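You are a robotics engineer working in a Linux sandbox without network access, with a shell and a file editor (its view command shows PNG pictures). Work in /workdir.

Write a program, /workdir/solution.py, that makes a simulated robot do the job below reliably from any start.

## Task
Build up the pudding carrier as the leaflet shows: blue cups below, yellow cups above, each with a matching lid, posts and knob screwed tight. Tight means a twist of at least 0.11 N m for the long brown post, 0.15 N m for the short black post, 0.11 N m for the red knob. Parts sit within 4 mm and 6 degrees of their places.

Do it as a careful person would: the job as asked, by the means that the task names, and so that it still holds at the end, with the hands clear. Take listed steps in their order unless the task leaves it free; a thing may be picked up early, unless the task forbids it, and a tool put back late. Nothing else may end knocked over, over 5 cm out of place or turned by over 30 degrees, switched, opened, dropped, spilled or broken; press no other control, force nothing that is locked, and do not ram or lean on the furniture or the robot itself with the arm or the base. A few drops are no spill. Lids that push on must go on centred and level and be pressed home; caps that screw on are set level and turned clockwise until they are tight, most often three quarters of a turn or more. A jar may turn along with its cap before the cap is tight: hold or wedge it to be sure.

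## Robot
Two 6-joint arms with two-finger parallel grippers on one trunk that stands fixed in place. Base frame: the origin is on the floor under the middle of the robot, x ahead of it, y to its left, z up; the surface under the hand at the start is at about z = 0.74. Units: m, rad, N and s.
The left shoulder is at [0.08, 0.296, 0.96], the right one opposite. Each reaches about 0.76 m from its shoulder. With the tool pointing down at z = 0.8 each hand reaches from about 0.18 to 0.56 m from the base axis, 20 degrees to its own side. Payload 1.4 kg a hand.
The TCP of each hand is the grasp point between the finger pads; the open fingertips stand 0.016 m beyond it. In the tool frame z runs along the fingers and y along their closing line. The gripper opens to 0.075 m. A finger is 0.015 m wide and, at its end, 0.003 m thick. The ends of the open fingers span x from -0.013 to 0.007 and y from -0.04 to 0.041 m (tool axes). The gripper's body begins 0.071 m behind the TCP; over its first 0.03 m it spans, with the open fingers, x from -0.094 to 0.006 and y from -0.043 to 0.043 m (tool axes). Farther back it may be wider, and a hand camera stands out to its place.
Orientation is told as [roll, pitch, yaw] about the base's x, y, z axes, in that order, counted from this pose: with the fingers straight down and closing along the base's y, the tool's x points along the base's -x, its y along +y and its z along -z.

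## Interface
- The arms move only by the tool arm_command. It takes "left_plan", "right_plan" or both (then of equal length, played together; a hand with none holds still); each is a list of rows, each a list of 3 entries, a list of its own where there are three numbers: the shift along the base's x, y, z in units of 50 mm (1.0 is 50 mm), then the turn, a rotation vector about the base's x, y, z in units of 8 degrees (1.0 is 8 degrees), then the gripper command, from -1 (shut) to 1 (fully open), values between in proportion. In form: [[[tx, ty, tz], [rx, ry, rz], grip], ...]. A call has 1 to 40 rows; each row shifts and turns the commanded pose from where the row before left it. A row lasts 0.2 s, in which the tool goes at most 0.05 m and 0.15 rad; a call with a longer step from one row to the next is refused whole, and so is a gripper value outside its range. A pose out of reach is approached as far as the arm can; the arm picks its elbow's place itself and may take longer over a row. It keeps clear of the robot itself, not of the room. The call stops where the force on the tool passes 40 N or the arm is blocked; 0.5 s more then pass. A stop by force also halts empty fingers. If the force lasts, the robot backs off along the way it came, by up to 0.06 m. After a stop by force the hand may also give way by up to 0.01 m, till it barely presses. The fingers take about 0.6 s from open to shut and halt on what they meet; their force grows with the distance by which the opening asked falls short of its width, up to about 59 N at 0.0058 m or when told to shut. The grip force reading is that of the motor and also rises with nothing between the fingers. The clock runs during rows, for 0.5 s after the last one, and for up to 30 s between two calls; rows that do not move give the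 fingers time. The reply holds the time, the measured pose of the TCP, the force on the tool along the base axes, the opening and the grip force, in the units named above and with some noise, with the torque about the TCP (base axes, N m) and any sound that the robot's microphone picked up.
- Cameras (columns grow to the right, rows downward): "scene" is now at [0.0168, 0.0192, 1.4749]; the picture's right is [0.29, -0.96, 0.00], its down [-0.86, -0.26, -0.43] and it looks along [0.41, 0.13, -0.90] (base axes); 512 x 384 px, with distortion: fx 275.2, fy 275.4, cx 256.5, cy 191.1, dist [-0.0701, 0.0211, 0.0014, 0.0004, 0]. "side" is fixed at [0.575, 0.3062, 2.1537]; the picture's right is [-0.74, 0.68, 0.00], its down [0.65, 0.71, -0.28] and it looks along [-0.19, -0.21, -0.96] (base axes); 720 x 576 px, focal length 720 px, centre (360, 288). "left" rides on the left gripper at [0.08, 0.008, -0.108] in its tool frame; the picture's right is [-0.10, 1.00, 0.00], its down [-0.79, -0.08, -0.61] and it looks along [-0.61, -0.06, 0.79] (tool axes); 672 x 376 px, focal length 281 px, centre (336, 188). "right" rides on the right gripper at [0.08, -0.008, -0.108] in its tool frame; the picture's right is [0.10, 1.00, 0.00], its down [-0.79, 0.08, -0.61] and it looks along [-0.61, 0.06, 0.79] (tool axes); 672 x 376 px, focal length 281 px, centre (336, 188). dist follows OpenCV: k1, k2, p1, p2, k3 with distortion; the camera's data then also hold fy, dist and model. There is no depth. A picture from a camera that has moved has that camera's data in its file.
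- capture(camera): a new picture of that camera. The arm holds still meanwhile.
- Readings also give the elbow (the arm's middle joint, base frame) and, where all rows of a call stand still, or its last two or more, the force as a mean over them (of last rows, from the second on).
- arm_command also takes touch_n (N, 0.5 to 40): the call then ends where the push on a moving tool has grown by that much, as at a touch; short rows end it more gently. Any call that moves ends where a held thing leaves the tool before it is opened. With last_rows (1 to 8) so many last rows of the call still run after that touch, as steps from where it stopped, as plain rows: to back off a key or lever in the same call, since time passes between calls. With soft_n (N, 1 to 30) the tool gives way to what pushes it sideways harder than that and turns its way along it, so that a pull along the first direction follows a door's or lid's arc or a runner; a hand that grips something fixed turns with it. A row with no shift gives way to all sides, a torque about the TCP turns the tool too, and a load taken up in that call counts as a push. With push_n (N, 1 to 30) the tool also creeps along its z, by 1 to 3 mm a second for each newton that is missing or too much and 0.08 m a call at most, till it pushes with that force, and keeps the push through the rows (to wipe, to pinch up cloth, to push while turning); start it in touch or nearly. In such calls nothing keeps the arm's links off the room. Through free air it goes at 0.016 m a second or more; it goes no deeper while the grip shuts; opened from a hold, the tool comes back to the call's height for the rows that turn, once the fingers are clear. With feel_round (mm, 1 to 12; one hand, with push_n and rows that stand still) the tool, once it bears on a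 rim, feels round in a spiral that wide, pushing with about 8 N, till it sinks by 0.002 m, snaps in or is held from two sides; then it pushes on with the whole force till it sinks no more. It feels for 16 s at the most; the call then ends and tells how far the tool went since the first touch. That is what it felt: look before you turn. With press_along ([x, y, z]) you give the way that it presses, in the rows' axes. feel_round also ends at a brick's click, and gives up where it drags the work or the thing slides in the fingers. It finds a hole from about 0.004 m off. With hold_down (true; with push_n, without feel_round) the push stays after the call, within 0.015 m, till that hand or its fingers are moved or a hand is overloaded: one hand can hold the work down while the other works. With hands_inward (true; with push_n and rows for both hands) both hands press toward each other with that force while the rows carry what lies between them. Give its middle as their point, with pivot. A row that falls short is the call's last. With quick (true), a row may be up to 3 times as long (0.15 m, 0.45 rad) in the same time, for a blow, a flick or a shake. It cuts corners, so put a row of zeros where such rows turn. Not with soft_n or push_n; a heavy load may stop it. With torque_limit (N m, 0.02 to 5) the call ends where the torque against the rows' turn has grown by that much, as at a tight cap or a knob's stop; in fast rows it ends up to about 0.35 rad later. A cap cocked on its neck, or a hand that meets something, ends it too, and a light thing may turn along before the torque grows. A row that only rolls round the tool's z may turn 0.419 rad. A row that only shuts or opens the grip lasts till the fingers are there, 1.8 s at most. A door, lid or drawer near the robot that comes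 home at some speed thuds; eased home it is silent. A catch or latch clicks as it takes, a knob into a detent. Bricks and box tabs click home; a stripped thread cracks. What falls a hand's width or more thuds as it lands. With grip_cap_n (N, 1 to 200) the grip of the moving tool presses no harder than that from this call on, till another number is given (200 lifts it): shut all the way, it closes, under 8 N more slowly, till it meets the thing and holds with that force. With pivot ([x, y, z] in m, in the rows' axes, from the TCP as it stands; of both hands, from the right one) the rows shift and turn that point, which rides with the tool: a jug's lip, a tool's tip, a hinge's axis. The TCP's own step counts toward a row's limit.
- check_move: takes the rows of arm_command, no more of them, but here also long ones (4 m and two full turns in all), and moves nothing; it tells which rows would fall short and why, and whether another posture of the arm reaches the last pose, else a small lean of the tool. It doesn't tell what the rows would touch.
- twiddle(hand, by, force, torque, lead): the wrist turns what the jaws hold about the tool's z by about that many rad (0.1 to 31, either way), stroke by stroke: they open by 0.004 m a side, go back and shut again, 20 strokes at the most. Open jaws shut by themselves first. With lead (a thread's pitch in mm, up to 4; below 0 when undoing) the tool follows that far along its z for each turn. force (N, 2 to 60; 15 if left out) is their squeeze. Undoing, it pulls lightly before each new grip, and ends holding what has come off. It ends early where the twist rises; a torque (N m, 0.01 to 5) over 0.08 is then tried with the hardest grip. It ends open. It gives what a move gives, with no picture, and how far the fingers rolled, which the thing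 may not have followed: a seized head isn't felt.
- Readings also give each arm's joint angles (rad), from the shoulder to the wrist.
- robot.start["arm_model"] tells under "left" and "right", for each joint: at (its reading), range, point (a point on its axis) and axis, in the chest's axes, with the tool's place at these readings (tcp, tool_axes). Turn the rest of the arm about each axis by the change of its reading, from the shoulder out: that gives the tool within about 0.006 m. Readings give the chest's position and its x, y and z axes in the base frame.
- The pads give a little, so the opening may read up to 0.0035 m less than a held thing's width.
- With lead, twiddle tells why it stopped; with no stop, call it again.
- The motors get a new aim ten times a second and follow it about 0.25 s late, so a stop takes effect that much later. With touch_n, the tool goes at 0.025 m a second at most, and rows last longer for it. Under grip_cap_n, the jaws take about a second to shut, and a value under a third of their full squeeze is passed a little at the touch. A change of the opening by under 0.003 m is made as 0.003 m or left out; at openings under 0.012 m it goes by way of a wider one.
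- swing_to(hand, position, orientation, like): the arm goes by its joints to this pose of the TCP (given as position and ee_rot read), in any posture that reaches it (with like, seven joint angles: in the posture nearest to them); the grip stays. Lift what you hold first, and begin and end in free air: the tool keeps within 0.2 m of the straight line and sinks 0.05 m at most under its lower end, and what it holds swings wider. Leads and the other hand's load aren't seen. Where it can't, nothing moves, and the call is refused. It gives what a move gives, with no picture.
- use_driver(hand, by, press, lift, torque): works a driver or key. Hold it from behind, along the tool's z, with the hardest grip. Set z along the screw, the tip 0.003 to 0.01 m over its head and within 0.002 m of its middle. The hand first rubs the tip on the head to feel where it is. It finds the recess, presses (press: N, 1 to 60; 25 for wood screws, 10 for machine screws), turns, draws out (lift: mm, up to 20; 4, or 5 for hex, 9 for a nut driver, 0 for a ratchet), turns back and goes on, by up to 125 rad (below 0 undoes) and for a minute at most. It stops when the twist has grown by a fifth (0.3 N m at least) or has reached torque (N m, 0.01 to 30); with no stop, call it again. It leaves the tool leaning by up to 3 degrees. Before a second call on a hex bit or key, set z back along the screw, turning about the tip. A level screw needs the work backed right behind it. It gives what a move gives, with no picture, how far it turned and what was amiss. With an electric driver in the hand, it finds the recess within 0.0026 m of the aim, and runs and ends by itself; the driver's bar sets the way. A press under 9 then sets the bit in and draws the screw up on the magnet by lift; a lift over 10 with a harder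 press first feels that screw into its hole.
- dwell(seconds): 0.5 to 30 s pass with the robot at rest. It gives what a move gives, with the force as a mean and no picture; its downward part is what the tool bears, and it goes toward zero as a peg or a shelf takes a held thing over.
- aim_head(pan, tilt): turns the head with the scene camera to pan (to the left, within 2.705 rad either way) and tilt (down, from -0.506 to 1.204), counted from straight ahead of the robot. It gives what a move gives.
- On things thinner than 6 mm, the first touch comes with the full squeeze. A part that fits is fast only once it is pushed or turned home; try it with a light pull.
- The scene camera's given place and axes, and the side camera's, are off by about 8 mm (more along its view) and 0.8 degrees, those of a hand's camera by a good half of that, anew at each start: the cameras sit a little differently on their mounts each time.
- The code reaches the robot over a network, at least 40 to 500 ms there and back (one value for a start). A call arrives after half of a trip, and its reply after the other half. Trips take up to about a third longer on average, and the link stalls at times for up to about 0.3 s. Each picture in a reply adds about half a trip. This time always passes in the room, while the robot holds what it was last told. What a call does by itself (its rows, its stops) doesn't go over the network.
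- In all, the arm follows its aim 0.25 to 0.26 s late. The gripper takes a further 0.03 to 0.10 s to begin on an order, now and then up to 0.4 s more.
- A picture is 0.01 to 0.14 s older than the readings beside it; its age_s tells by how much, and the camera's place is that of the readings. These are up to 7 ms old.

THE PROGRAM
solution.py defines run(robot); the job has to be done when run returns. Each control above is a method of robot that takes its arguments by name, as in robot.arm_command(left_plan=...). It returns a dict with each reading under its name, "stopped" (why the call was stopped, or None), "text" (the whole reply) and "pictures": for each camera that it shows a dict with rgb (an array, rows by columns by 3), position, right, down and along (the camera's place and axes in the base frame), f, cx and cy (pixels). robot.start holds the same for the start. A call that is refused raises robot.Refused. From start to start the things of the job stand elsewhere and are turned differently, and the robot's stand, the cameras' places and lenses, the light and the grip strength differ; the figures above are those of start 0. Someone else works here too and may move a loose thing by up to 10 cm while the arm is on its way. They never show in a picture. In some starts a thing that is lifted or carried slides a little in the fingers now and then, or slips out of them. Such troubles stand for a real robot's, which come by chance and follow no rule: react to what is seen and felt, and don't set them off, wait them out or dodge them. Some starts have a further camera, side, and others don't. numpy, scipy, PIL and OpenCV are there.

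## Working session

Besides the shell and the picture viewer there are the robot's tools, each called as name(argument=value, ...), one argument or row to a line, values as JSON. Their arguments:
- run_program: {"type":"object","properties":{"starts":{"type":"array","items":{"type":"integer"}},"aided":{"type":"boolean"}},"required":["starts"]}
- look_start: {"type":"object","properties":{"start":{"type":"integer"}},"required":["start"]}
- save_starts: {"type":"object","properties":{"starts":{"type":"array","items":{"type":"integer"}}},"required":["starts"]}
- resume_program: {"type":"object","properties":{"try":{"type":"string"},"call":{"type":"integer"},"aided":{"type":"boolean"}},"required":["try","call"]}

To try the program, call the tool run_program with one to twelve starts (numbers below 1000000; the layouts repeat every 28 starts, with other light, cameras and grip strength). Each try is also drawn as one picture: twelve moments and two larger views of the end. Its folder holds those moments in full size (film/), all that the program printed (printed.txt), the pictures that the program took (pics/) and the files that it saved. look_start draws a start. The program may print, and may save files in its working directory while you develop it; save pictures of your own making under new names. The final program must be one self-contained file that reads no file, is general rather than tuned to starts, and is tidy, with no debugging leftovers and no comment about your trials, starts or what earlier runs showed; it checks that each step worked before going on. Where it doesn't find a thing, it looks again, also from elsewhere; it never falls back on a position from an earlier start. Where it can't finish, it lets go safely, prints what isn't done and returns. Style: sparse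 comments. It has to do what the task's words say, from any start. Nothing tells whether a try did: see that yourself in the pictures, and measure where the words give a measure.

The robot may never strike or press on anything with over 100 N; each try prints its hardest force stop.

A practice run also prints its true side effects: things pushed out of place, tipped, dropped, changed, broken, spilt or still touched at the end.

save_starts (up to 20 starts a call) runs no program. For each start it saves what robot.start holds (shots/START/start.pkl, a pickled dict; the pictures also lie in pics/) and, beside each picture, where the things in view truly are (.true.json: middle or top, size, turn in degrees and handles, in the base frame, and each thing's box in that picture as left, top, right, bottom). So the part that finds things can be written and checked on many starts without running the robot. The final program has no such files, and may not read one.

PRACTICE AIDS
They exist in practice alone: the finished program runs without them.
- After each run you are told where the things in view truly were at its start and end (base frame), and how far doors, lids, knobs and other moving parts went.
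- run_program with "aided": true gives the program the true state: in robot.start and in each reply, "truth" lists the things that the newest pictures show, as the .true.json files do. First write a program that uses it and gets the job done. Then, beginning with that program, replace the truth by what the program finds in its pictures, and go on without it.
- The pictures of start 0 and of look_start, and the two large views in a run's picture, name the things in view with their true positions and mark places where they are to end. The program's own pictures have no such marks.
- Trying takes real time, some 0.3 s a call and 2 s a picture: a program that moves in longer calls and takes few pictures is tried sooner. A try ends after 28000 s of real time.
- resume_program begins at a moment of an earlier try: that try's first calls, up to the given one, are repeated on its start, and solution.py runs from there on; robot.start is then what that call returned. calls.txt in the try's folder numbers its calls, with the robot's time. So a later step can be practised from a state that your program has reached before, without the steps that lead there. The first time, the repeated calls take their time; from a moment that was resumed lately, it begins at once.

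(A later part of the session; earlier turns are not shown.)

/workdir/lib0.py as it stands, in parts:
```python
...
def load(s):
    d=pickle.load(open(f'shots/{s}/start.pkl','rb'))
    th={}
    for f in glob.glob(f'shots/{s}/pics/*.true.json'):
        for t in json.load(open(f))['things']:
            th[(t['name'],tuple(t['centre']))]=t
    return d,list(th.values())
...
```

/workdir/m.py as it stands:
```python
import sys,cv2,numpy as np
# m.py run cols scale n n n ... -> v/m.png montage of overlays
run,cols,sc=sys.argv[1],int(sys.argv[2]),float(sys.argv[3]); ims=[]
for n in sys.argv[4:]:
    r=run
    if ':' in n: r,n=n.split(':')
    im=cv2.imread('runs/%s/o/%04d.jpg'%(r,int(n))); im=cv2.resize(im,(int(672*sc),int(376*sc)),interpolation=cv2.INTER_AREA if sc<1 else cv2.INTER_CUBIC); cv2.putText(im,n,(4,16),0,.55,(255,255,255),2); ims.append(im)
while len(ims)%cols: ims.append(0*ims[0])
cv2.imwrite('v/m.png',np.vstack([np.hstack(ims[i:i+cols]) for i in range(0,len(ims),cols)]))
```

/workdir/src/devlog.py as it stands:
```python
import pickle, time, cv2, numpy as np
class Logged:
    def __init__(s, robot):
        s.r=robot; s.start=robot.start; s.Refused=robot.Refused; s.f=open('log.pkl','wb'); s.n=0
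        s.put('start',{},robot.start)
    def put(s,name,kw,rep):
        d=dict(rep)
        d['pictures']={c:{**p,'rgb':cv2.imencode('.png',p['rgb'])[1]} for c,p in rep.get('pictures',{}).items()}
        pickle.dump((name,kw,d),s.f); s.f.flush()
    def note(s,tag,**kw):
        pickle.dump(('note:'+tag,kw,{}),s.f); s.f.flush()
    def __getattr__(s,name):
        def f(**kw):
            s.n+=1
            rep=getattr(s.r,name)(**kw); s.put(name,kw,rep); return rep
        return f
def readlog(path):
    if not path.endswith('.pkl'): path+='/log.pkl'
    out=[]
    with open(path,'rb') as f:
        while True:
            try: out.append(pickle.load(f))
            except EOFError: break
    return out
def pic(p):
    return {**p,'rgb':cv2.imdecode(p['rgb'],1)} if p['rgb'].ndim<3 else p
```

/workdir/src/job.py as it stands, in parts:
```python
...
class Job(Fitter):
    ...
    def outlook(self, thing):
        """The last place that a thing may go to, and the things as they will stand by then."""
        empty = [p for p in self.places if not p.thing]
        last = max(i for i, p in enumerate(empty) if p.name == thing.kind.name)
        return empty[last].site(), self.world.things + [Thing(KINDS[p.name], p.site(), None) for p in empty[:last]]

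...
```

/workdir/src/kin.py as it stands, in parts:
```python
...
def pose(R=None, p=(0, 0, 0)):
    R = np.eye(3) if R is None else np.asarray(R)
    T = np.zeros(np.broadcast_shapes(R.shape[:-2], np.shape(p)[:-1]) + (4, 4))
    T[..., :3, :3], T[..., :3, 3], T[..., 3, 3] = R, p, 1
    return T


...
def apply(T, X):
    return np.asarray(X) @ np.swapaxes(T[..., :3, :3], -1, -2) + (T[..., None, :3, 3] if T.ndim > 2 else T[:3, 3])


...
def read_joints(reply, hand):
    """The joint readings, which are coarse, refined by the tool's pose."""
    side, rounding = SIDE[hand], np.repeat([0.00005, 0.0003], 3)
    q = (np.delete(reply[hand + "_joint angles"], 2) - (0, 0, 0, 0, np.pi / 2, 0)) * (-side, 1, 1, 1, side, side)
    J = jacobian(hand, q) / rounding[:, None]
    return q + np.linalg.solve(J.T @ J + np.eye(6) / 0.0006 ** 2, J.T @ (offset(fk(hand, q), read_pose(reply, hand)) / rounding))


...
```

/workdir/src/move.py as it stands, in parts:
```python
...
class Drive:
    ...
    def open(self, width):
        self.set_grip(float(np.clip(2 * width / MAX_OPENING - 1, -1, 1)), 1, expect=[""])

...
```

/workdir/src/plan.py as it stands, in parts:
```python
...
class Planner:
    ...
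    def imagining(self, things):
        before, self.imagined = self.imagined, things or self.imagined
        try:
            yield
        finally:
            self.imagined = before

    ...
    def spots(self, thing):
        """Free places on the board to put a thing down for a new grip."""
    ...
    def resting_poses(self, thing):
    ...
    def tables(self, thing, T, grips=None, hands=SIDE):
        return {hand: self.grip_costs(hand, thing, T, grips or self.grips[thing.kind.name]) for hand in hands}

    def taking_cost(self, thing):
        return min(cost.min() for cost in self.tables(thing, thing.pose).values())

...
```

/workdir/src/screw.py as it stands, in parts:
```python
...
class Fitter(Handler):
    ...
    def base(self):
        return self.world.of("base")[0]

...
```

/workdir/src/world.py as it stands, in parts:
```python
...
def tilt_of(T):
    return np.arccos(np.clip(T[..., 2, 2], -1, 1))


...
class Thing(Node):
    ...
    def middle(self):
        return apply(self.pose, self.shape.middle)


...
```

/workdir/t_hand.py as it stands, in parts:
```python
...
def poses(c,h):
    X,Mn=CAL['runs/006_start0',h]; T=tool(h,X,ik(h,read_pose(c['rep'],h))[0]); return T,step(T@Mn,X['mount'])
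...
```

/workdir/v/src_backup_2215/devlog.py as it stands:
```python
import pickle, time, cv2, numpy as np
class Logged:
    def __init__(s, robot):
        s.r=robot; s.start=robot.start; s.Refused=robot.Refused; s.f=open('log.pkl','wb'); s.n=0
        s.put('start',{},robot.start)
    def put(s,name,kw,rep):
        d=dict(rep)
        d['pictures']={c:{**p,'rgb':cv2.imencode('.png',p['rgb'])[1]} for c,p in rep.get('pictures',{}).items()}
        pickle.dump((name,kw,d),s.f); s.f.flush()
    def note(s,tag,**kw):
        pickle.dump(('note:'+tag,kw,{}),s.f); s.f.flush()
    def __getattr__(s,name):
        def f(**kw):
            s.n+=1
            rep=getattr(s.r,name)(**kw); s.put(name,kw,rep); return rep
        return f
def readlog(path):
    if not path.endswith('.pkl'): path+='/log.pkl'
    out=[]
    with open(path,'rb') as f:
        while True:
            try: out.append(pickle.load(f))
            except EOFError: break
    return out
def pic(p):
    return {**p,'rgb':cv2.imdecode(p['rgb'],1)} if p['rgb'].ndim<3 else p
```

```bash
cd /workdir; grep -v "stroke \|checkpoint" runs/019_start6/dev.txt | tail -42 | cut -c1-220
```

```text
469|873   set yellow lid True 0.92 [ 0.5 -0.9  1.1  0. ] [-0.468  0.082 -0.861]
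469|873 take yellow lid right [ 0.469 -0.329  0.767] cost 0.66 tilt 0.19 tool 29.97 [0.5   0.001 0.878]
477|890   closed 15.10 left [-0.76  -1.312  0.528]
479|892   in hand True 0.86 [    9.5     0.4    29.2 -1930.7 -1946.5   512.8] [ 0.5  0.9  0.6 11.4  9.8  8. ]
481|898   in hand True 0.89 [    9.6     0.4    29.2 -1931.6 -1946.4   509.4] [0.4 0.8 0.5 8.6 7.5 8. ]
483|900   in hand True 0.91 [    9.7     0.4    29.1 -1931.7 -1946.    508.1] [0.4 0.7 0.5 7.1 6.3 8. ]
486|904   over [-0.124 -0.848  0.471]
487|905   down [ 2.1  1.4 -0.5]
490|908   set yellow lid True 0.93 [ 1.9 -0.3  1.5  0. ] [ 1.399  1.22  -0.352]
490|908 take yellow lid left [0.38  0.321 0.767] cost 0.56 tilt 0.21 tool 9.79 [0.428 0.058 0.878]
499|924   closed 14.90 left [ 1.229  1.285 -0.143]
501|926   in hand True 0.97 [    2.2     0.     30.9   -10.4 -2990.8   -11.3] [ 0.6  0.4  0.8 14.  12.8  8.2]
503|930   in hand True 0.90 [    2.1     0.1    31.1   -10.2 -2992.7    -9.9] [ 0.5  0.3  0.7 10.9 10.6  8.2]
505|933   in hand True 0.92 [    2.1     0.1    31.1   -10.  -2993.7    -9.9] [0.4 0.3 0.7 9.2 9.2 8.2]
505|933   over [ 0.708  0.765 -0.463]
506|935   down [0.016 0.191 0.355]
509|939   set yellow lid True 0.83 [1.1 1.3 1.5 0. ] [-1.063  0.073  1.262]
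509|939 take short post left [ 0.339 -0.055  0.791] cost 0.07 tilt 0.07 tool 19.96 [0.482 0.052 0.859]
516|953   closed 20.80 left [-0.998  0.411 -0.207]
518|954   in hand True 0.73 [  16.5   -0.    50.  2908.9 -781.9 -507.9] [ 0.6  0.5  0.7 11.4 15.1  5.1]
520|960   in hand True 0.70 [  16.5   -0.1   50.1 2908.4 -781.9 -511.2] [ 0.5  0.4  0.7  9.1 12.2  5.1]
522|962   in hand True 0.69 [  16.5   -0.1   50.2 2907.8 -781.8 -514. ] [ 0.4  0.4  0.6  7.8 10.6  5.1]
526|967   over [-0.105  0.797 -0.561] [ 0.7  0.6  0.6  7.9 10.7  6.9] turn [  -0.    -0.1 -174.9]
527|969   slid [0.8 0.  2.9] turn [   0.3   -0.1 -175.1]
528|970   slid [ 0.7 -0.5  2.8] turn [   0.7   -0.4 -175. ]
531|973   set short post True 0.74 [1.  2.6 0.7 0. ] [ 0.9 -0.4  2.6]
531|973 screw short post left 135.00 20.00
540|991 SETBACK the grip missed the short post
542|994 screw short post left 140.00 20.00
551|1008 SETBACK the grip missed the short post
553|1011 screw short post left 140.00 20.00
554|1012 SETBACK the left arm stopped: left hand out of reach, approached as far as the arm can
554|1012 screw short post left 140.00 20.00
563|1026 SETBACK the grip missed the short post
565|1029 screw short post left 140.00 20.00
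574|1043 SETBACK the grip missed the short post
576|1046 screw short post left 140.00 20.00
577|1047 SETBACK the left arm stopped: left hand out of reach, approached as far as the arm can
578|1048 screw short post left 140.00 20.00
587|1063 SETBACK the grip missed the short post
589|1065 screw short post left 140.00 20.00
598|1079 SETBACK the grip missed the short post
```

```bash
cd /workdir; sed -n 172,182p runs/019_start6/dev.txt | cut -c1-200; ls runs/019_start6/o | awk '$1>"0520" && $1<"0560"' | tr '\n' ' '; sed -n 525,542p runs/019_start6/calls.txt | cut -c1-200; cat t_tr.py
```

```text
526|967   over [-0.105  0.797 -0.561] [ 0.7  0.6  0.6  7.9 10.7  6.9] turn [  -0.    -0.1 -174.9]
527|969   slid [0.8 0.  2.9] turn [   0.3   -0.1 -175.1]
528|970   slid [ 0.7 -0.5  2.8] turn [   0.7   -0.4 -175. ]
531|973   set short post True 0.74 [1.  2.6 0.7 0. ] [ 0.9 -0.4  2.6]
531|973 checkpoint 
531|973 screw short post left 135.00 20.00
540|991 SETBACK the grip missed the short post
542|994 screw short post left 140.00 20.00
551|1008 SETBACK the grip missed the short post
553|1011 screw short post left 140.00 20.00
554|1012 SETBACK the left arm stopped: left hand out of reach, approached as far as the arm can
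0520.jpg 0522.jpg 0531.jpg 0534.jpg 0536.jpg 0545.jpg 0547.jpg 0557.jpg 0559.jpg 525 965.9 s arm_command
526 966.9 s arm_command
527 968.7 s arm_command
528 969.9 s arm_command
529 971.1 s arm_command
530 973.0 s arm_command
531 973.3 s capture
532 977.6 s arm_command
533 979.2 s arm_command
534 979.5 s capture
535 982.3 s arm_command
536 982.6 s capture
537 984.8 s arm_command
538 986.4 s arm_command
539 988.0 s arm_command
540 990.9 s arm_command
541 992.1 s arm_command
542 993.7 s arm_command
import sys; sys.path.insert(0,'src')
from devlog import *
L=readlog('runs/'+sys.argv[1]); a,b=int(sys.argv[2]),int(sys.argv[3]); n=-1; last=None
for name,kw,d in L:
    if name.startswith('note'): continue
    n+=1
    if a<=n<=b and d.get('truth'):
        T=d['truth']; g=lambda s:[t for t in T if s in t['name']]
        if n==a or last is None: print(T[0])
        s=' '.join('%s %s'%(k,' '.join('%.1f/z%.1f'%(t.get('yaw',t.get('turn',0)),t['centre'][2]*1000) for t in g(k))) for k in sys.argv[4:])
        if s!=last: print(n,s)
        last=s
```

```bash
cd /workdir; python3 m.py 019_start6 3 0.8 520 522 531 534 536 545 && python3 - <<'E'
import sys; sys.path.insert(0,'src')
from devlog import *
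L=[x for x in readlog('runs/019_start6') if not x[0].startswith('note')]
for n in range(518,548):
    name,kw,d=L[n]
    if name=='capture':
        print(n,[(t['name'][:6],np.round(t['centre'],4).tolist(),t['tilt']) for t in d.get('truth',[]) if 'post' in t['name'] or 'tier' in t['name']])
    else:
        print(n,len(kw.get('left_plan',[])),d['left_position'],d['left_force'],d['left_grip_width'],d['stopped'],[k for k in d if 'sound' in k or 'heard' in k])
E
```

```text
518 [('upper ', [0.479, 0.055, 0.849], 0), ('long b', [0.48, 0.055, 0.819], 0), ('short ', [0.339, -0.052, 0.825], 0)]
519 18 [0.4774, 0.0577, 0.9358] [6.5, -3.5, 0.5] 0.0208 None []
520 [('upper ', [0.479, 0.055, 0.849], 0), ('long b', [0.48, 0.055, 0.819], 0), ('short ', [0.476, 0.052, 0.923], 1)]
521 2 [0.4791, 0.0615, 0.9281] [4.2, -2.6, 0.6] 0.0208 None []
522 [('upper ', [0.479, 0.055, 0.849], 0), ('long b', [0.48, 0.055, 0.819], 0), ('short ', [0.478, 0.056, 0.915], 1)]
523 1 [0.4789, 0.0611, 0.928] [2.1, -1.3, 0.1] 0.0208 None []
524 1 [0.4809, 0.0602, 0.9284] [9.0, -5.6, 2.4] 0.0208 None []
525 1 [0.4784, 0.0611, 0.9294] [8.2, -4.2, 2.3] 0.0208 None []
526 1 [0.4797, 0.0595, 0.927] [-4.2, 2.8, -0.3] 0.0208 None []
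527 5 [0.4802, 0.06, 0.9137] [6.7, -3.7, 3.4] 0.0208 None []
528 2 [0.4798, 0.0596, 0.9131] [-2.7, 1.9, 0.3] 0.0208 None []
529 1 [0.48, 0.06, 0.9126] [-0.8, 0.8, 2.0] 0.0388 None []
530 5 [0.4679, 0.0702, 0.9532] [1.3, -1.8, -0.4] 0.0388 None []
531 [('upper ', [0.479, 0.055, 0.849], 0), ('long b', [0.48, 0.055, 0.819], 0), ('short ', [0.48, 0.055, 0.901], 0)]
532 14 [0.5126, 0.0161, 0.9724] [-2.9, 3.0, -0.3] 0.0388 None []
533 1 [0.5114, 0.0168, 0.9699] [-2.6, 1.4, 0.1] 0.0357 None []
534 [('upper ', [0.479, 0.055, 0.849], 0), ('long b', [0.48, 0.055, 0.819], 0), ('short ', [0.48, 0.055, 0.901], 0)]
535 7 [0.494, 0.0368, 0.9439] [7.6, -7.3, 5.3] 0.0355 None []
536 [('upper ', [0.479, 0.055, 0.849], 0), ('long b', [0.48, 0.055, 0.819], 0), ('short ', [0.48, 0.055, 0.901], 0)]
537 4 [0.4936, 0.0378, 0.9428] [-3.3, -1.2, 4.7] 0.0353 None []
538 4 [0.494, 0.0382, 0.9429] [-2.1, -3.6, 6.6] 0.0354 None []
539 4 [0.4939, 0.0381, 0.9433] [6.9, -8.2, 8.6] 0.0353 None []
540 2 [0.4879, 0.0504, 0.9331] [-0.1, -3.2, 3.5] 0.0 None []
541 1 [0.4935, 0.0443, 0.9341] [1.5, -5.6, 3.6] 0.0176 None []
542 4 [0.4708, 0.0657, 0.9685] [4.4, -1.9, 0.7] 0.018 None []
543 2 [0.5089, 0.0276, 0.9595] [3.4, -2.2, 0.2] 0.018 None []
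544 1 [0.5081, 0.0282, 0.9534] [1.5, -1.6, -1.2] 0.036 None []
545 [('upper ', [0.479, 0.055, 0.849], 0), ('long b', [0.48, 0.055, 0.819], 0), ('short ', [0.48, 0.055, 0.901], 0)]
546 6 [0.4976, 0.0394, 0.9425] [6.9, -5.4, 6.4] 0.0356 None []
547 [('upper ', [0.479, 0.055, 0.849], 0), ('long b', [0.48, 0.055, 0.819], 0), ('short ', [0.48, 0.055, 0.901], 0)]
```

View /workdir/v/m.png

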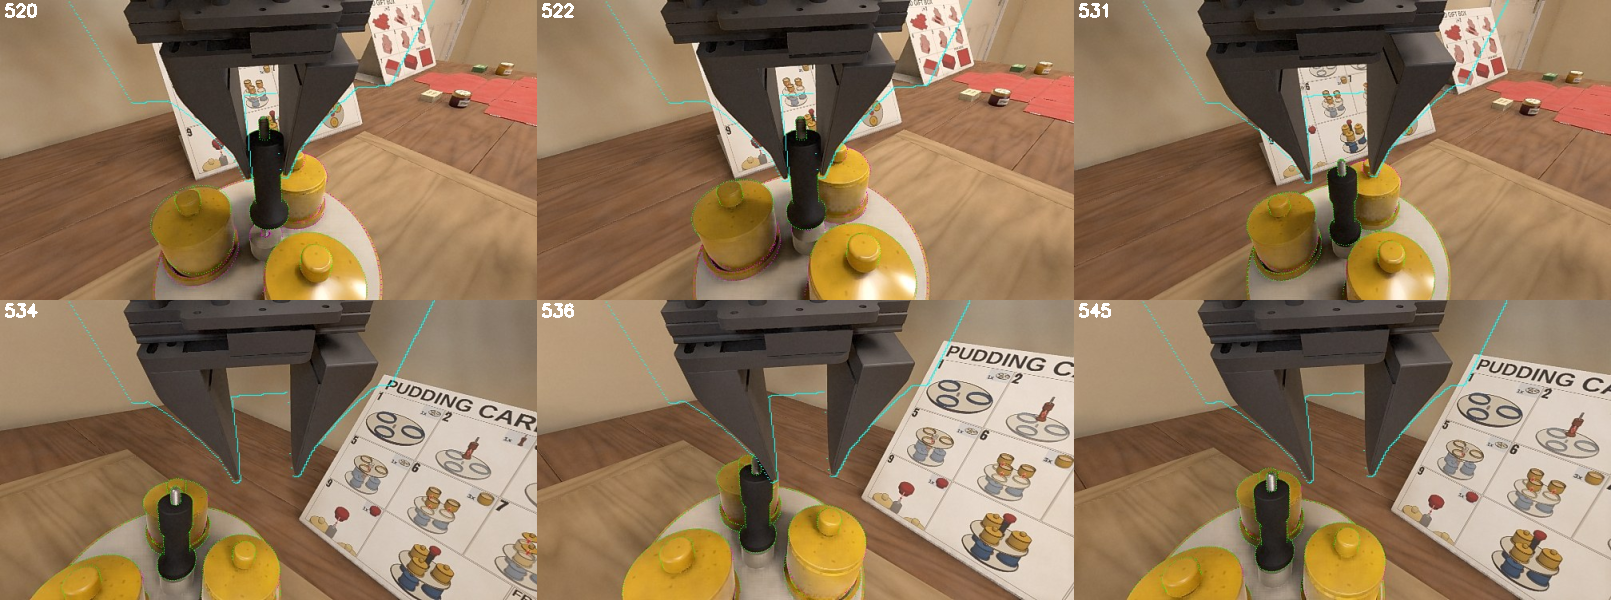

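```bash
cd /workdir; python3 - <<'E'
import sys; sys.path.insert(0,'src')
from devlog import *; from kin import *
np.set_printoptions(precision=3,suppress=True,linewidth=200)
for run,a,b,h in (('019_start6',530,556,'left'),('019_start18',490,520,'left'),('019_start9',664,684,'right'),('019_start20',505,518,None)):
    n=-1; print(run)
    for name,kw,d in readlog('runs/'+run):
        if name.startswith('note'):
            if a<=n<=b and name=='note:aim': print('      miss',kw['miss']*1000)
            continue
        n+=1
        if a<=n<=b and name=='arm_command':
            hh='left' if 'left_plan' in kw else 'right'
            print(n,hh,len(kw[hh+'_plan']),read_joints(d,hh),d[hh+'_joint angles'][2],d['stopped'],[d[k] for k in d if 'reach' in k])
E
```

```text
019_start6
530 left 5 [-0.506  0.661  1.044  1.11  -0.027 -0.027] 0.0 None []
      miss [ 3.586 -0.296  6.617 -6.905  2.071 -8.167]
532 left 14 [-0.584  1.037  0.3    1.497  0.324  1.288] 0.0 None []
      miss [ -1.863 -20.116  40.83  -26.517   4.885  -2.361]
533 left 1 [-0.585  1.041  0.298  1.506  0.324  1.295] 0.0 None []
535 left 7 [-0.565  0.888  0.683  1.364  0.308  1.273] 0.0 None []
      miss [-13.086 -26.091 -37.731 -64.357  -8.116  19.706]
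537 left 4 [-0.561  0.89   0.682  1.367  0.297  1.265] 0.0 None []
      miss [-15.879 -35.308 -48.413 -67.31  -29.334  13.318]
538 left 4 [-0.554  0.899  0.665  1.377  0.281  1.258] 0.0 None []
      miss [-10.328 -13.843 -65.427 -51.285 -46.615   5.885]
539 left 4 [-0.554  0.911  0.64   1.395  0.277  1.254] 0.0 None []
      miss [-12.536  -1.48  -90.478 -33.483 -49.816   7.711]
540 left 2 [-0.544  0.926  0.647  1.433  0.292  1.246] 0.0 None []
541 left 1 [-0.544  0.933  0.634  1.412  0.279  1.255] 0.0 None []
542 left 4 [-0.528  0.842  0.654  1.522  0.273  1.242] 0.0 None []
      miss [ 14.739  31.64  -69.236  78.207 -16.666 -11.922]
543 left 2 [-0.571  1.029  0.358  1.503  0.328  1.282] 0.0 None []
      miss [ 11.991 -25.898  98.568 -20.848   5.84   -7.572]
544 left 1 [-0.571  1.01   0.42   1.471  0.328  1.282] 0.0 None []
546 left 6 [-0.561  0.885  0.695  1.347  0.318  1.265] 0.0 None []
      miss [ -8.752 -28.873 -21.124 -78.392  -3.535  13.279]
548 left 4 [-0.556  0.888  0.691  1.351  0.308  1.265] 0.0 None []
      miss [-12.104 -37.244 -42.555 -77.904 -14.819  20.106]
549 left 4 [-0.555  0.912  0.646  1.383  0.306  1.264] 0.0 None []
      miss [-15.395  -0.44  -88.378 -45.808 -20.589  19.099]
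550 left 4 [-0.553  0.911  0.648  1.382  0.303  1.264] 0.0 None []
      miss [-14.487 -13.263 -86.633 -51.538 -24.379  19.744]
551 left 2 [-0.544  0.911  0.665  1.429  0.306  1.253] 0.0 None []
552 left 1 [-0.548  0.913  0.661  1.397  0.302  1.26 ] 0.0 None []
553 left 4 [-0.541  0.796  0.723  1.511  0.31   1.257] 0.0 None []
      miss [  5.546  -0.299 -16.887  77.234   3.573   3.521]
554 left 2 [-0.564  0.99   0.391  1.56   0.33   1.274] 0.0 None ['row 2 (row 2: joint 4 at its end (1 is at the shoulder); short by 0.013 m and 0.017 rad)']
555 left 2 [-0.584  1.015  0.353  1.466  0.322  1.286] 0.0 None []
      miss [  1.424 -39.72   93.754 -63.316  -1.366  -2.902]
556 left 1 [-0.586  1.018  0.347  1.465  0.322  1.287] 0.0 None []
019_start18
490 right 16 [-0.237 -0.072  1.777  1.437 -0.     0.24 ] 0.0 None []
      miss [  4.269 -12.035  -0.187  -1.031  -0.102  -1.417]
491 left 12 [-0.681  1.009  0.393  1.508  0.545  1.264] 0.0 None []
      miss [ -3.333 -25.843  72.027 -15.793   1.074   2.923]
492 left 1 [-0.681  1.023  0.361  1.51   0.547  1.264] 0.0 None []
494 left 7 [-0.651  0.839  0.737  1.312  0.522  1.207] 0.0 None []
      miss [-22.201 -63.385 -32.93  -71.406 -14.26    5.907]
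496 left 5 [-0.677  0.885  0.538  1.527  0.531  1.239] 0.0 None []
      miss [ 16.97   20.058  11.943   9.12   -3.585 -14.689]
497 left 3 [-0.71   0.963  0.444  1.536  0.634  1.272] 0.0 None ['row 2 (row 2: joint 4 at its end (1 is at the shoulder); short by 0.011 m and 0.052 rad)']
498 left 2 [-0.754  1.062  0.322  1.51   0.736  1.329] 0.0 None []
      miss [ -5.676 -11.941  62.632 -19.703  10.112  11.386]
500 left 8 [-0.698  0.728  1.063  1.106  0.699  1.235] 0.0 None []
      miss [-12.831 -59.025  17.901 -99.051 -18.952  -1.753]
502 left 5 [-0.744  0.736  0.92   1.326  0.714  1.304] 0.0 None []
      miss [ 12.818  42.215 -38.765  51.851  -0.597  -2.205]
503 left 2 [-0.777  0.983  0.463  1.515  0.807  1.231] 0.0 None []
      miss [ 9.334 -6.885 72.125 -3.391  2.876 -2.748]
505 left 5 [-0.731  0.88   0.756  1.343  0.791  1.139] 0.0 None []
      miss [-21.03   -9.407   9.032  33.518   2.682   7.682]
507 left 4 [-0.729  0.702  1.091  1.067  0.789  1.134] 0.0 None []
      miss [-27.9   -34.273 -43.475 -13.823   5.796  -4.515]
508 left 3 [-0.73   0.706  1.085  1.074  0.792  1.141] 0.0 None []
      miss [-29.323 -30.799 -54.423  -5.382   9.795   2.246]
509 left 3 [-0.731  0.716  1.069  1.087  0.795  1.137] 0.0 None []
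      miss [-30.047 -21.165 -77.443   7.858  12.689  -1.503]
510 left 2 [-0.731  0.716  1.069  1.151  0.817  1.132] 0.0 None []
511 left 1 [-0.731  0.717  1.068  1.116  0.803  1.133] 0.0 None []
512 left 5 [-0.787  0.709  1.009  1.279  0.82   1.223] 0.0 None []
      miss [ 11.003   2.972  57.658 -22.959  -0.558   0.351]
513 left 4 [-0.684  1.096  0.288  1.534  0.557  1.257] 0.0 None []
      miss [  5.231  28.308  29.04   16.01    7.523 -10.329]
514 left 1 [-0.683  1.105  0.283  1.52   0.555  1.259] 0.0 None []
516 left 6 [-0.657  0.853  0.714  1.232  0.53   1.222] 0.0 None []
      miss [ -27.189  -55.015  -40.514 -165.002  -10.664   14.487]
518 left 6 [-0.685  0.932  0.428  1.542  0.541  1.258] 0.0 None []
      miss [  15.549   99.216 -152.302  143.405   -4.776   -9.327]
519 left 3 [-0.77   1.     0.436  1.534  0.803  1.234] 0.0 None []
      miss [ 3.486 -9.593 84.053  3.824  2.482 19.009]
019_start9
665 right 20 [0.486 0.948 0.333 1.391 0.154 1.34 ] 0.0 None []
      miss [   0.704  -35.444   74.007 -132.877    2.971   -3.553]
666 right 1 [0.485 1.002 0.265 1.429 0.155 1.341] 0.0 None []
668 right 9 [0.504 0.795 0.71  1.428 0.152 1.328] 0.0 None []
      miss [ -0.962 -34.447 -14.988 -50.944 -11.083   8.188]
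670 right 3 [0.508 0.746 0.801 1.377 0.149 1.325] 0.0 None []
      miss [ -7.606 -35.702 -31.289 -42.441 -15.483  13.07 ]
671 right 3 [0.51  0.756 0.789 1.39  0.144 1.321] 0.0 None []
      miss [ -6.223 -25.605 -57.479 -29.605 -20.267   9.958]
672 right 3 [0.51  0.749 0.802 1.381 0.144 1.324] 0.0 None []
      miss [ -5.563 -46.526 -30.523 -44.255 -20.931  12.091]
673 right 2 [0.516 0.745 0.813 1.448 0.159 1.313] 0.0 None []
674 right 1 [0.516 0.748 0.808 1.433 0.15  1.316] 0.0 None []
675 right 4 [0.515 0.697 0.79  1.493 0.156 1.31 ] 0.0 None []
      miss [  1.638  -8.656  50.128 -23.116   5.221  -5.48 ]
676 right 2 [0.491 0.93  0.377 1.426 0.16  1.337] 0.0 None []
      miss [  3.58  -49.948 118.15  -97.654  -3.902  -3.012]
677 right 1 [0.491 0.974 0.326 1.393 0.16  1.338] 0.0 None []
679 right 9 [0.491 0.973 0.324 1.392 0.159 1.338] 0.0 None ['row 1 (row 1: joint 4 at its end (1 is at the shoulder); short by 0.018 m and 0.052 rad)']
680 right 3 [0.442 0.843 0.518 1.439 0.236 1.389] 0.0 None []
      miss [  -2.465 -129.088  265.416  -79.386   -7.254   12.192]
682 right 8 [0.46  0.75  0.918 1.399 0.246 1.364] 0.0 None []
      miss [ -6.948  29.239 -21.334  49.461   2.386  11.776]
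684 right 2 [0.478 0.747 0.902 1.399 0.233 1.346] 0.0 None []
      miss [ -3.142  25.424 -10.385  45.912 -16.033   1.668]
019_start20
506 right 16 [0.524 0.933 0.461 1.499 0.05  1.307] 0.0 None []
      miss [  0.53    6.573  -8.689 -19.219   2.041   5.7  ]
507 right 1 [0.524 0.934 0.463 1.501 0.051 1.311] 0.0 None []
509 right 7 [0.538 0.779 0.865 1.316 0.033 1.297] 0.0 None []
      miss [ -0.605 -29.984 -38.65  -52.85  -13.706   7.9  ]
511 right 4 [0.541 0.767 0.893 1.294 0.031 1.295] 0.0 None []
      miss [ -5.476 -36.722 -55.44  -55.619 -21.388  16.456]
512 right 4 [0.543 0.755 0.915 1.277 0.026 1.298] 0.0 None []
      miss [ -4.019 -49.038 -33.532 -72.278 -28.076  18.691]
513 right 4 [0.545 0.746 0.932 1.264 0.021 1.298] 0.0 None []
      miss [ -1.345 -57.987 -16.762 -85.224 -33.145  18.928]
514 right 2 [0.547 0.738 0.949 1.311 0.034 1.285] 0.0 None []
515 right 1 [0.548 0.74  0.945 1.286 0.024 1.287] 0.0 None []
516 right 5 [0.543 0.744 0.773 1.488 0.04  1.283] 0.0 None []
      miss [-4.32  -4.007 32.442 18.202 16.071 -2.007]
517 right 2 [0.533 0.86  0.618 1.514 0.053 1.289] 0.0 None []
      miss [  4.322 -12.553  43.624  -4.076   6.783  -6.455]
518 right 1 [0.535 0.857 0.639 1.501 0.052 1.289] 0.0 None []
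```

```bash
cd /workdir; grep -n "stage\|take \|  set" runs/019_start0/dev.txt | cut -c1-200; ls runs/019_start0/cp_* | tr '\n' ' '; cat > t_cp.py <<'E'
import sys; sys.path.insert(0,'/workdir/src')
from job import *
import pickle
np.set_printoptions(precision=3,suppress=True,linewidth=200)
def cp(run,n):
    job=pickle.load(open('/workdir/runs/%s/cp_%04d.pkl'%(run,n),'rb'))
    P=type(job.planner)(job.world); job.planner.grips,job.planner.skins=P.grips,P.skins
    for t in job.world.things: t.kind=KINDS[t.kind.name]; t.shape=t.kind.shape
    return job
def show(J):
    for t in J.world.things: print(t.kind.name,t.middle,round(np.degrees(tilt_of(t.pose))),t.sightings,'placed' if t.placed else 'held' if t.held else '')
E
```

```text
2:36|71 take long post right [0.243 0.165 0.766] cost 1.84 tilt 90.59 tool 30.61 [0.386 0.098 0.767]
10:56|102   set long post True 0.66 [0.9 1.7 0.2 0. ] [-0.256  0.861  1.727]
32:182|355 take blue cup left [0.234 0.006 0.775] cost 0.00 tilt 0.03 tool 0.03 [0.42  0.145 0.767]
39:199|378   set blue cup True 0.90 [ 0.3 -0.4  0.2  0. ] [-0.168  0.299 -0.443]
41:199|378 take blue cup left [0.465 0.248 0.775] cost 0.00 tilt 0.04 tool 0.04 [0.408 0.052 0.767]
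48:217|400   set blue cup True 0.81 [ 0.2 -0.4  0.2  0. ] [ 0.119  0.203 -0.366]
50:217|400 take blue cup left [0.365 0.335 0.775] cost 0.07 tilt 0.09 tool 0.09 [0.334 0.109 0.767]
57:237|428   set blue cup True 0.70 [ 2.2 -0.4  0.8  0. ] [-1.655  1.52  -0.374]
59:237|428 take blue lid left [0.346 0.45  0.767] cost 0.50 tilt 0.27 tool 0.27 [0.419 0.145 0.803]
66:257|457   set blue lid True 0.90 [ 0.8 -0.8  0.9  0. ] [ 0.816 -0.183 -0.79 ]
68:257|457 take blue lid left [ 0.257 -0.075  0.767] cost 0.50 tilt 0.59 tool 0.59 [0.408 0.053 0.803]
75:277|480   set blue lid True 0.91 [ 0.7 -1.1  1.1  0. ] [ 0.712 -0.391 -1.051]
runs/019_start0/cp_0036.pkl runs/019_start0/cp_0056.pkl runs/019_start0/cp_0182.pkl runs/019_start0/cp_0199.pkl runs/019_start0/cp_0217.pkl runs/019_start0/cp_0237.pkl runs/019_start0/cp_0257.pkl runs/019_start0/cp_0277.pkl 
```

```bash
cd /workdir; python3 - <<'E'
from t_cp import *
for n in (36,182,257,277):
    J=cp('019_start0',n); P=J.planner
    t=min(J.world.of('blue lid'),key=lambda t:np.linalg.norm(t.middle[:2]-(.53,.1)))
    with P.imagining(J.outlook(t)[1]): c=P.taking_cost(t)
    print(n,t.middle,J.base.pose[:3,3],P.taking_cost(t),c, J.reachable.get(t))
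show(J)
E
```

```text
36 [0.536 0.101 0.763] [0.386 0.098 0.754] 0.7392170829767067 1.8740723991578134 None
182 [0.535 0.102 0.763] [0.387 0.102 0.754] 0.5411376935632615 2.099522023091672 [0.536 0.101 0.763]
257 [0.535 0.102 0.762] [0.387 0.102 0.754] 1.559880941447336 1.559880941447336 [0.536 0.101 0.763]
277 [0.537 0.104 0.762] [0.389 0.104 0.754] 1.4619363005556785 1.4619363005556785 [0.536 0.101 0.763]
yellow cup [0.358 0.258 0.775] 0 29 
blue lid [0.422 0.147 0.816] 0 20 placed
base [0.389 0.104 0.767] 0 90 
tier [ 0.466 -0.136  0.764] 0 28 
yellow cup [0.482 0.436 0.775] 0 10 
blue lid [0.405 0.059 0.812] 4 20 placed
yellow lid [ 0.289 -0.27   0.767] 0 15 
yellow lid [0.257 0.264 0.767] 0 13 
knob [ 0.343 -0.028  0.765] 0 20 
yellow cup [0.466 0.336 0.775] 0 22 
blue cup [0.334 0.111 0.788] 0 22 placed
blue cup [0.405 0.057 0.784] 4 36 placed
blue cup [0.421 0.147 0.788] 0 24 placed
yellow lid [0.237 0.448 0.767] 0 6 
long post [0.389 0.104 0.818] 0 41 placed
blue lid [0.537 0.104 0.762] 39 16 
short post [ 0.328 -0.17   0.766] 92 11 
```

```bash
cd /workdir; python3 - <<'E'
from t_cp import *
J=cp('019_start0',277); P=J.planner
t=min(J.world.of('blue lid'),key=lambda t:np.linalg.norm(t.middle[:2]-(.53,.1)))
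print(t.pose[:3,2]); g=P.grips['blue lid']
tb=P.tables(t,t.pose)
for h in tb:
    for i in np.argsort(tb[h].ravel())[:5]:
        k=np.unravel_index(i,tb[h].shape); T=t.pose@g.poses[k]; print(h,k,tb[h][k],T[:3,2],T[:3,0],'slant',g.poses[k][:3,2],g.poses[k][:3,0],g.costs[k])
print(P.spots(t), len(P.resting_poses(t)))
for T in P.resting_poses(t):
    a=P.tables(t,T); print(T[:3,3],[np.flatnonzero(np.isfinite(a[h].min(1))) for h in a])
print([np.flatnonzero(np.isfinite(tb[h].min(1))) for h in a])
print(np.degrees(np.arctan2(-g.poses[:,0,2,0],-g.poses[:,0,2,2])).round())
E
```

```text
[ 0.629 -0.     0.778]
left (np.int64(34), np.int64(20)) 1.4619363005556785 [ 0.151 -0.813 -0.562] [-0.724  0.296 -0.623] slant [ 0.47  -0.814 -0.342] [-0.171  0.296 -0.94 ] 0.5
left (np.int64(35), np.int64(20)) 1.4847279214857003 [ 0.151 -0.813 -0.562] [-0.724  0.296 -0.623] slant [ 0.47  -0.814 -0.342] [-0.171  0.296 -0.94 ] 0.8
left (np.int64(38), np.int64(21)) 1.5778221659797431 [ 0.432 -0.696 -0.573] [-0.715  0.123 -0.689] slant [ 0.696 -0.696 -0.174] [-0.123  0.123 -0.985] 0.8
left (np.int64(36), np.int64(20)) 1.6488927702769862 [ 0.151 -0.813 -0.562] [-0.724  0.296 -0.623] slant [ 0.47  -0.814 -0.342] [-0.171  0.296 -0.94 ] 0.9
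left (np.int64(39), np.int64(21)) 1.7761884480532102 [ 0.432 -0.696 -0.573] [-0.715  0.123 -0.689] slant [ 0.696 -0.696 -0.174] [-0.123  0.123 -0.985] 0.9
right (np.int64(0), np.int64(0)) inf [-1.    -0.    -0.018] [-0.018 -0.001  1.   ] slant [-0.766  0.    -0.643] [-0.643  0.     0.766] 1.0
right (np.int64(0), np.int64(1)) inf [-0.979 -0.199 -0.035] [-0.001 -0.167  0.986] slant [-0.74  -0.198 -0.643] [-0.621 -0.166  0.766] 1.0
right (np.int64(0), np.int64(2)) inf [-0.92  -0.383 -0.083] [ 0.049 -0.322  0.946] slant [-0.663 -0.383 -0.643] [-0.557 -0.321  0.766] 1.0
right (np.int64(0), np.int64(3)) inf [-0.825 -0.542 -0.16 ] [ 0.128 -0.455  0.881] slant [-0.542 -0.542 -0.643] [-0.455 -0.455  0.766] 1.0
right (np.int64(0), np.int64(4)) inf [-0.702 -0.663 -0.259] [ 0.232 -0.557  0.797] slant [-0.383 -0.663 -0.643] [-0.321 -0.557  0.766] 1.0
[array([0.32 , 0.367]), array([ 0.27 , -0.083])] 2
[0.32  0.367 0.754] [array([ 2,  3,  4,  5,  6,  7,  8,  9, 10, 11, 12, 13, 14, 15, 16, 17, 18, 19, 20, 21, 22, 23, 24, 25, 26, 27, 28, 29, 30]), array([], dtype=int64)]
[ 0.27  -0.083  0.754] [array([ 7,  8,  9, 10, 11, 12, 13, 14, 15, 16, 17, 18, 19, 20, 21, 22, 23, 24, 25, 26, 27, 28, 29, 30]), array([ 4,  5,  6,  7,  8,  9, 10, 11, 12, 13, 14, 15, 16, 17, 18, 19, 20, 21, 22, 23, 24, 25, 26, 27, 28, 29, 30])]
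[array([34, 35, 36, 37, 38, 39]), array([], dtype=int64)]
[-50. -50. -40. -40. -30. -30. -30. -20. -20. -20. -10. -10. -10.  -0.  -0.  -0.  10.  10.  10.  20.  20.  20.  30.  30.  30.  40.  40.  40.  50.  50.  50.  60.  60.  60.  70.  70.  70.  80.  80.
  80.  90.  90.  90. 100. 100. 100. 110.]
```

```bash
cd /workdir; ls runs/019_start0/o | tail -12 | tr '\n' ' '; python3 m.py 019_start0 3 0.8 257 261 263 268 270 277
```

```text
0240.jpg 0242.jpg 0246.jpg 0248.jpg 0250.jpg 0257.jpg 0260.jpg 0262.jpg 0266.jpg 0268.jpg 0270.jpg 0277.jpg [ WARN:0@0.013] global loadsave.cpp:275 findDecoder imread_('runs/019_start0/o/0261.jpg'): can't open/read file: check file path/integrity
Traceback (most recent call last):
  File "/workdir/m.py", line 7, in <module>
    im=cv2.imread('runs/%s/o/%04d.jpg'%(r,int(n))); im=cv2.resize(im,(int(672*sc),int(376*sc)),interpolation=cv2.INTER_AREA if sc<1 else cv2.INTER_CUBIC); cv2.putText(im,n,(4,16),0,.55,(255,255,255),2); ims.append(im)
                                                       ~~~~~~~~~~^^^^^^^^^^^^^^^^^^^^^^^^^^^^^^^^^^^^^^^^^^^^^^^^^^^^^^^^^^^^^^^^^^^^^^^^^^^^^^^^^^^^^^^^
cv2.error: OpenCV(4.12.0) /io/opencv/modules/imgproc/src/resize.cpp:4208: error: (-215:Assertion failed) !ssize.empty() in function 'resize'
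```

```bash
cd /workdir; sed -n 108,143p runs/019_start25/dev.txt | cut -c1-200; python3 - <<'E'
import sys; sys.path.insert(0,'src')
from devlog import *
L=[x for x in readlog('runs/019_start25') if not x[0].startswith('note')]
last=None
for n in range(370,440):
    name,kw,d=L[n]
    if name=='capture':
        print(n,kw['camera'],[(np.round(t['centre'],3).tolist(),t['tilt']) for t in d.get('truth',[]) if 'yellow pudding' in t['name']])
    elif name=='arm_command':
        h='left' if 'left_plan' in kw else 'right'
        if d['stopped'] or d[h+'_grip_width']!=last: print(n,h,len(kw[h+'_plan']),d[h+'_position'],d[h+'_grip_width'],d[h+'_grip_force'],d['stopped'],{k:d[k] for k in d if 'sound' in k or 'heard' in k})
        last=d[h+'_grip_width']
E
```

```text
364|731   in hand True 0.76 [    2.2     0.     23.3     4.5 -2967.     -3.6] [0.3 0.3 0.4 2.2 2.2 4.7]
366|733   in hand True 0.77 [    2.2     0.     23.3     4.9 -2966.9    -3.7] [0.3 0.3 0.4 1.9 1.9 4.6]
371|739   over [ 0.506  0.12  -0.43 ] [0.6 0.5 0.5 2.1 2.5 4.2] turn [ 0.135 -0.039 -0.007]
372|741   slid [-1.  -0.4 18.9] turn [-0.063  0.203  0.048]
373|743   slid [-0.512 -0.482  0.94 ] turn [-0.016 -0.301 -0.037]
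376|746   set tier True 0.82 [ 0.3  1.   0.4 -0.3] [-0.092 -0.245  1.004]
376|746 checkpoint 
376|746 take yellow cup left [0.457 0.349 0.775] cost 0.00 tilt 0.14 tool 0.14 [0.407 0.046 0.842]
384|762   closed 53.80 left [-0.441 -0.139 -0.147]
386|764   in hand True 0.78 [  -5.1    0.4   27.3   -0.5 3139.3   -7.7] [0.7 0.4 0.7 9.8 8.3 8.6]
387|768 SETBACK the left arm stopped: stopped in row 12 (left hand): the held thing left the tool; the commanded pose is now the measured one
390|772 take yellow cup left [0.426 0.162 0.775] cost 0.00 tilt 0.05 tool 0.05 [0.407 0.046 0.842]
397|783   closed 54.20 left [ 0.147 -0.072  0.104]
399|785   in hand True 0.80 [   -2.7     0.5    28.      6.9 -3136.8     9.4] [0.6 0.5 0.7 9.8 8.3 8.6]
401|788   in hand True 0.84 [   -2.8     0.4    28.1     8.3 -3138.      6. ] [0.5 0.4 0.6 6.9 5.8 8.6]
403|790   in hand True 0.81 [   -2.8     0.4    28.1     8.4 -3138.5     5. ] [0.4 0.3 0.5 5.7 4.8 8.6]
404|792   over [1.077 0.289 0.994]
405|794   down [-0.271  0.855 -0.611]
408|797   set yellow cup True 0.83 [ 1.7 -0.2  0.4  0. ] [-0.657  1.578 -0.3  ]
408|797 checkpoint 
408|797 take yellow cup left [0.493 0.219 0.775] cost 0.04 tilt 0.38 tool 9.62 [ 0.392 -0.046  0.846]
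417|811   closed 54.00 left [ 1.5 -1.5  2.1]
419|813   in hand True 0.74 [    2.9     0.3    28.3   387.4 -2932.3   -40.8] [0.7 0.4 0.6 8.9 6.9 8.6]
420|816 SETBACK the left arm stopped: stopped in row 5 (left hand): the held thing left the tool; the commanded pose is now the measured one
423|820 take yellow cup left [0.49  0.223 0.775] cost 0.04 tilt 0.08 tool 9.92 [ 0.391 -0.046  0.846]
431|831   closed 54.00 left [ 0.728 -0.482  0.795]
433|833   in hand True 0.68 [    0.7     0.4    25.8    -9.6 -2962.6     1. ] [0.7 0.4 0.6 9.4 6.5 8.6]
435|838   in hand False 0.68 [    0.7     0.4    25.8    -9.4 -2962.6     1.1] [0.7 0.4 0.6 9.4 6.5 8.6]
437|840   in hand False 0.68 [    0.7     0.4    25.8    -9.2 -2962.7     1.1] [0.7 0.4 0.6 9.4 6.5 8.6]
439|843   over [ 0.608 -0.315  0.859]
440|845   down [-1.206  0.617 -0.993]
443|848   set yellow cup True 0.75 [ 0.5 -0.9  0.6  0. ] [ 0.296 -0.293 -0.897]
443|848 checkpoint 
494|944 SETBACK no yellow cup is to be seen
494|944 stage yellow lid [ 0.171 -0.136  0.768] inf
494|944 SETBACK the yellow lid can't be gripped where it lies
370 right 1 [0.3804, 0.0176, 0.9063] 0.0252 30.4 None {}
373 right 7 [0.3786, 0.0183, 0.8697] 0.025 30.6 None {}
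374 right 1 [0.3788, 0.0181, 0.8694] 0.043 0.0 None {}
376 right [([0.503, 0.221, 0.775], 0), ([0.466, 0.351, 0.775], 0), ([0.18, -0.132, 0.768], 25)]
378 left 9 [0.4655, 0.3529, 0.8378] 0.0331 0.0 None {}
379 left 1 [0.4662, 0.3527, 0.8379] 0.073 0.1 None {}
380 left [([0.503, 0.221, 0.775], 0), ([0.466, 0.351, 0.775], 0), ([0.18, -0.132, 0.768], 25)]
382 left [([0.503, 0.221, 0.775], 0), ([0.466, 0.351, 0.775], 0), ([0.18, -0.132, 0.768], 25)]
384 left 2 [0.4608, 0.3516, 0.7812] 0.0538 30.1 None {}
386 left [([0.503, 0.221, 0.775], 0), ([0.464, 0.351, 0.805], 1), ([0.18, -0.132, 0.768], 25)]
387 left 13 [0.4165, 0.0797, 0.9027] 0.0314 0.0 stopped in row 12 (left hand): the held thing left the tool; the commanded pose is now the measured one {'heard': 'thud'}
388 left 3 [0.4167, 0.0799, 0.9027] 0.0 38.9 None {}
389 left [([0.503, 0.221, 0.775], 0), ([0.436, 0.164, 0.775], 0), ([0.18, -0.132, 0.768], 25)]
390 left 1 [0.4168, 0.0801, 0.9027] 0.018 0.2 None {}
392 left 1 [0.432, 0.1603, 0.8381] 0.0727 0.0 None {}
393 left [([0.503, 0.221, 0.775], 0), ([0.436, 0.164, 0.775], 0), ([0.18, -0.132, 0.768], 25)]
395 left [([0.503, 0.221, 0.775], 0), ([0.436, 0.164, 0.775], 0), ([0.18, -0.132, 0.768], 25)]
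397 left 2 [0.4323, 0.1607, 0.7833] 0.0542 30.0 None {}
399 left [([0.503, 0.221, 0.775], 0), ([0.434, 0.165, 0.806], 1), ([0.18, -0.132, 0.768], 25)]
401 left [([0.503, 0.221, 0.775], 0), ([0.415, 0.056, 0.894], 1), ([0.18, -0.132, 0.768], 25)]
403 left [([0.503, 0.221, 0.775], 0), ([0.417, 0.049, 0.874], 1), ([0.18, -0.132, 0.768], 25)]
406 left 1 [0.4116, 0.0414, 0.875] 0.0722 0.0 None {}
408 left [([0.503, 0.221, 0.775], 0), ([0.417, 0.05, 0.859], 5), ([0.18, -0.132, 0.768], 25)]
410 left [([0.503, 0.221, 0.775], 0), ([0.417, 0.05, 0.859], 5), ([0.18, -0.132, 0.768], 25)]
412 left [([0.503, 0.221, 0.775], 0), ([0.417, 0.05, 0.859], 5), ([0.18, -0.132, 0.768], 25)]
417 left 2 [0.5001, 0.2217, 0.7858] 0.054 28.2 None {}
419 left [([0.499, 0.224, 0.805], 1), ([0.417, 0.05, 0.859], 5), ([0.18, -0.132, 0.768], 25)]
420 left 17 [0.4979, 0.2232, 0.9265] 0.0074 0.1 stopped in row 5 (left hand): the held thing left the tool; the commanded pose is now the measured one {}
421 left 3 [0.4992, 0.2226, 0.9266] 0.0 0.5 None {}
422 left [([0.499, 0.226, 0.775], 0), ([0.417, 0.05, 0.859], 5), ([0.18, -0.132, 0.768], 25)]
423 left 1 [0.4989, 0.223, 0.9265] 0.018 0.1 None {}
425 left 1 [0.488, 0.2241, 0.8371] 0.0727 0.1 None {}
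426 left [([0.499, 0.226, 0.775], 0), ([0.417, 0.05, 0.859], 5), ([0.18, -0.132, 0.768], 25)]
428 left [([0.499, 0.226, 0.775], 0), ([0.417, 0.05, 0.859], 5), ([0.18, -0.132, 0.768], 25)]
431 left 2 [0.4948, 0.2234, 0.7821] 0.054 26.2 None {}
433 left [([0.498, 0.226, 0.806], 1), ([0.417, 0.05, 0.86], 5), ([0.18, -0.132, 0.768], 25)]
434 left 15 [0.396, -0.0457, 0.9006] 0.0535 29.5 None {}
435 left [([0.402, -0.042, 0.889], 5), ([0.417, 0.05, 0.86], 5), ([0.18, -0.132, 0.768], 25)]
437 left [([0.403, -0.042, 0.874], 6), ([0.417, 0.05, 0.86], 5), ([0.18, -0.132, 0.768], 25)]
```

```bash
cd /workdir; python3 - <<'E'
from t_cp import *
LAY=pickle.load(open('v/layouts.pkl','rb'))
for s in sorted(LAY):
    b,L=LAY[s]
    print(s,b,len(L),[(n,apply(T,KINDS[n].shape.middle).round(3).tolist(),round(np.degrees(tilt_of(T)))) for n,T in L if apply(T,KINDS[n].shape.middle)[0]<0.225])
E
cat t_tp.py | head -40
```

```text
0 [0.38 0.1 ] 16 []
1 [0.53 0.05] 16 []
2 [0.53 0.  ] 16 []
3 [ 0.53 -0.1 ] 16 []
4 [ 0.48 -0.05] 16 []
5 [0.53 0.  ] 16 []
6 [0.48 0.05] 16 []
7 [0.48 0.05] 16 []
8 [ 0.48 -0.1 ] 16 []
9 [ 0.48 -0.1 ] 16 []
10 [0.38 0.  ] 16 [('yellow lid', [0.204, 0.023, 0.767], 0), ('yellow lid', [0.188, 0.332, 0.762], 37), ('short post', [0.214, -0.052, 0.766], 93), ('knob', [0.177, -0.152, 0.756], 63)]
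11 [0.43 0.  ] 16 [('long post', [0.214, 0.105, 0.753], 90)]
12 [ 0.43 -0.1 ] 16 []
13 [ 0.53 -0.05] 16 []
14 [0.48 0.05] 16 []
15 [0.43 0.05] 16 []
16 [ 0.48 -0.05] 16 []
17 [0.43 0.05] 16 []
18 [0.48 0.05] 16 []
19 [ 0.48 -0.05] 16 []
20 [ 0.48 -0.1 ] 16 []
21 [0.48 0.05] 16 []
22 [ 0.53 -0.1 ] 16 []
23 [0.43 0.  ] 16 [('long post', [0.214, 0.187, 0.753], 90)]
24 [0.48 0.05] 16 []
25 [0.38 0.  ] 16 [('yellow cup', [0.181, -0.132, 0.769], 26), ('knob', [0.202, -0.049, 0.767], 0)]
26 [0.48 0.05] 16 []
27 [0.43 0.  ] 16 []
import sys; sys.path.insert(0,'src')
from plan import *; from devview import *; from lib0 import load
B=pickle.load(open('v/bases.pkl','rb')); res={}
for s in range(28):
    d,truth=load(s); b=np.round(B[s][:2]/.05-[.6,0])*.05+[.03,0]
    views=[]
    for c in d['pictures']:
        W=World(); feed(W,d)
        if c in SIDE: continue
        views.append((W,W.open_view(c,d['pictures'][c])))
    L=[]; msg=[]
    for t in truth:
        n=NAMES[t['name']]; k=KINDS[n]; c=np.array(t['centre']); tl=np.radians(t['tilt']); r=c[:2]-b+[.02,0]
        if t['tilt']<3 or t['tilt']>177: az=0
        elif t['tilt']<50:
            e=np.abs(r)-[.16,.38]; az=(np.pi*(r[0]<0) if e[0]>e[1] else np.sign(r[1])*np.pi/2)
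        else:
            sc=[]
            azs=np.radians(t['yaw']+np.arange(24)*15)
            for az in azs:
                R=rot(2,az)@rot(1,tl); T=pose(R,c-R@k.shape.middle); tot=0
                for W,v in views:
                    st,score=v.slide(k.shape,inv(v.camera.pose)@T,9); tot+=score*1e4
                    f=W.attempt(v,Thing(k,T,None),st,spread_of(.003,.03),st)
                    if f: tot+=2*f.score
                sc.append(tot)
            az=azs[np.argmax(sc)]; msg.append('%s %d(%d)'%(n,np.argmax(sc)*15,len(views)))
        R=rot(2,az)@rot(1,tl)
        if n=='tier': R=rot(2,np.radians(t['yaw']+90))
        L.append((n,pose(R,c-R@k.shape.middle)))
    res[s]=(b,L); print(s,msg,flush=True)
pickle.dump(res,open('v/layouts.pkl','wb'))
```

```bash
cd /workdir; ls shots/25/pics shots/10/pics runs/019_start25/film; python3 - <<'E'
import cv2,numpy as np
a=[cv2.resize(cv2.imread('shots/%d/pics/000_scene.png'%s),None,fx=1.5,fy=1.5,interpolation=cv2.INTER_CUBIC) for s in (10,25)]
cv2.imwrite('v/m.png',np.hstack(a))
E
```

```text
runs/019_start25/film:
00_0s.png
01_28s.png
02_74s.png
03_110s.png
04_167s.png
05_210s.png
06_317s.png
07_403s.png
08_558s.png
09_688s.png
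10_864s.png
11_944s.png

shots/10/pics:
000_left.json
000_left.png
000_left.true.json
000_right.json
000_right.png
000_right.true.json
000_scene.json
000_scene.png
000_scene.true.json
000_side.json
000_side.png
000_side.true.json

shots/25/pics:
000_left.json
000_left.png
000_left.true.json
000_right.json
000_right.png
000_right.true.json
000_scene.json
000_scene.png
000_scene.true.json
000_side.json
000_side.png
000_side.true.json
```

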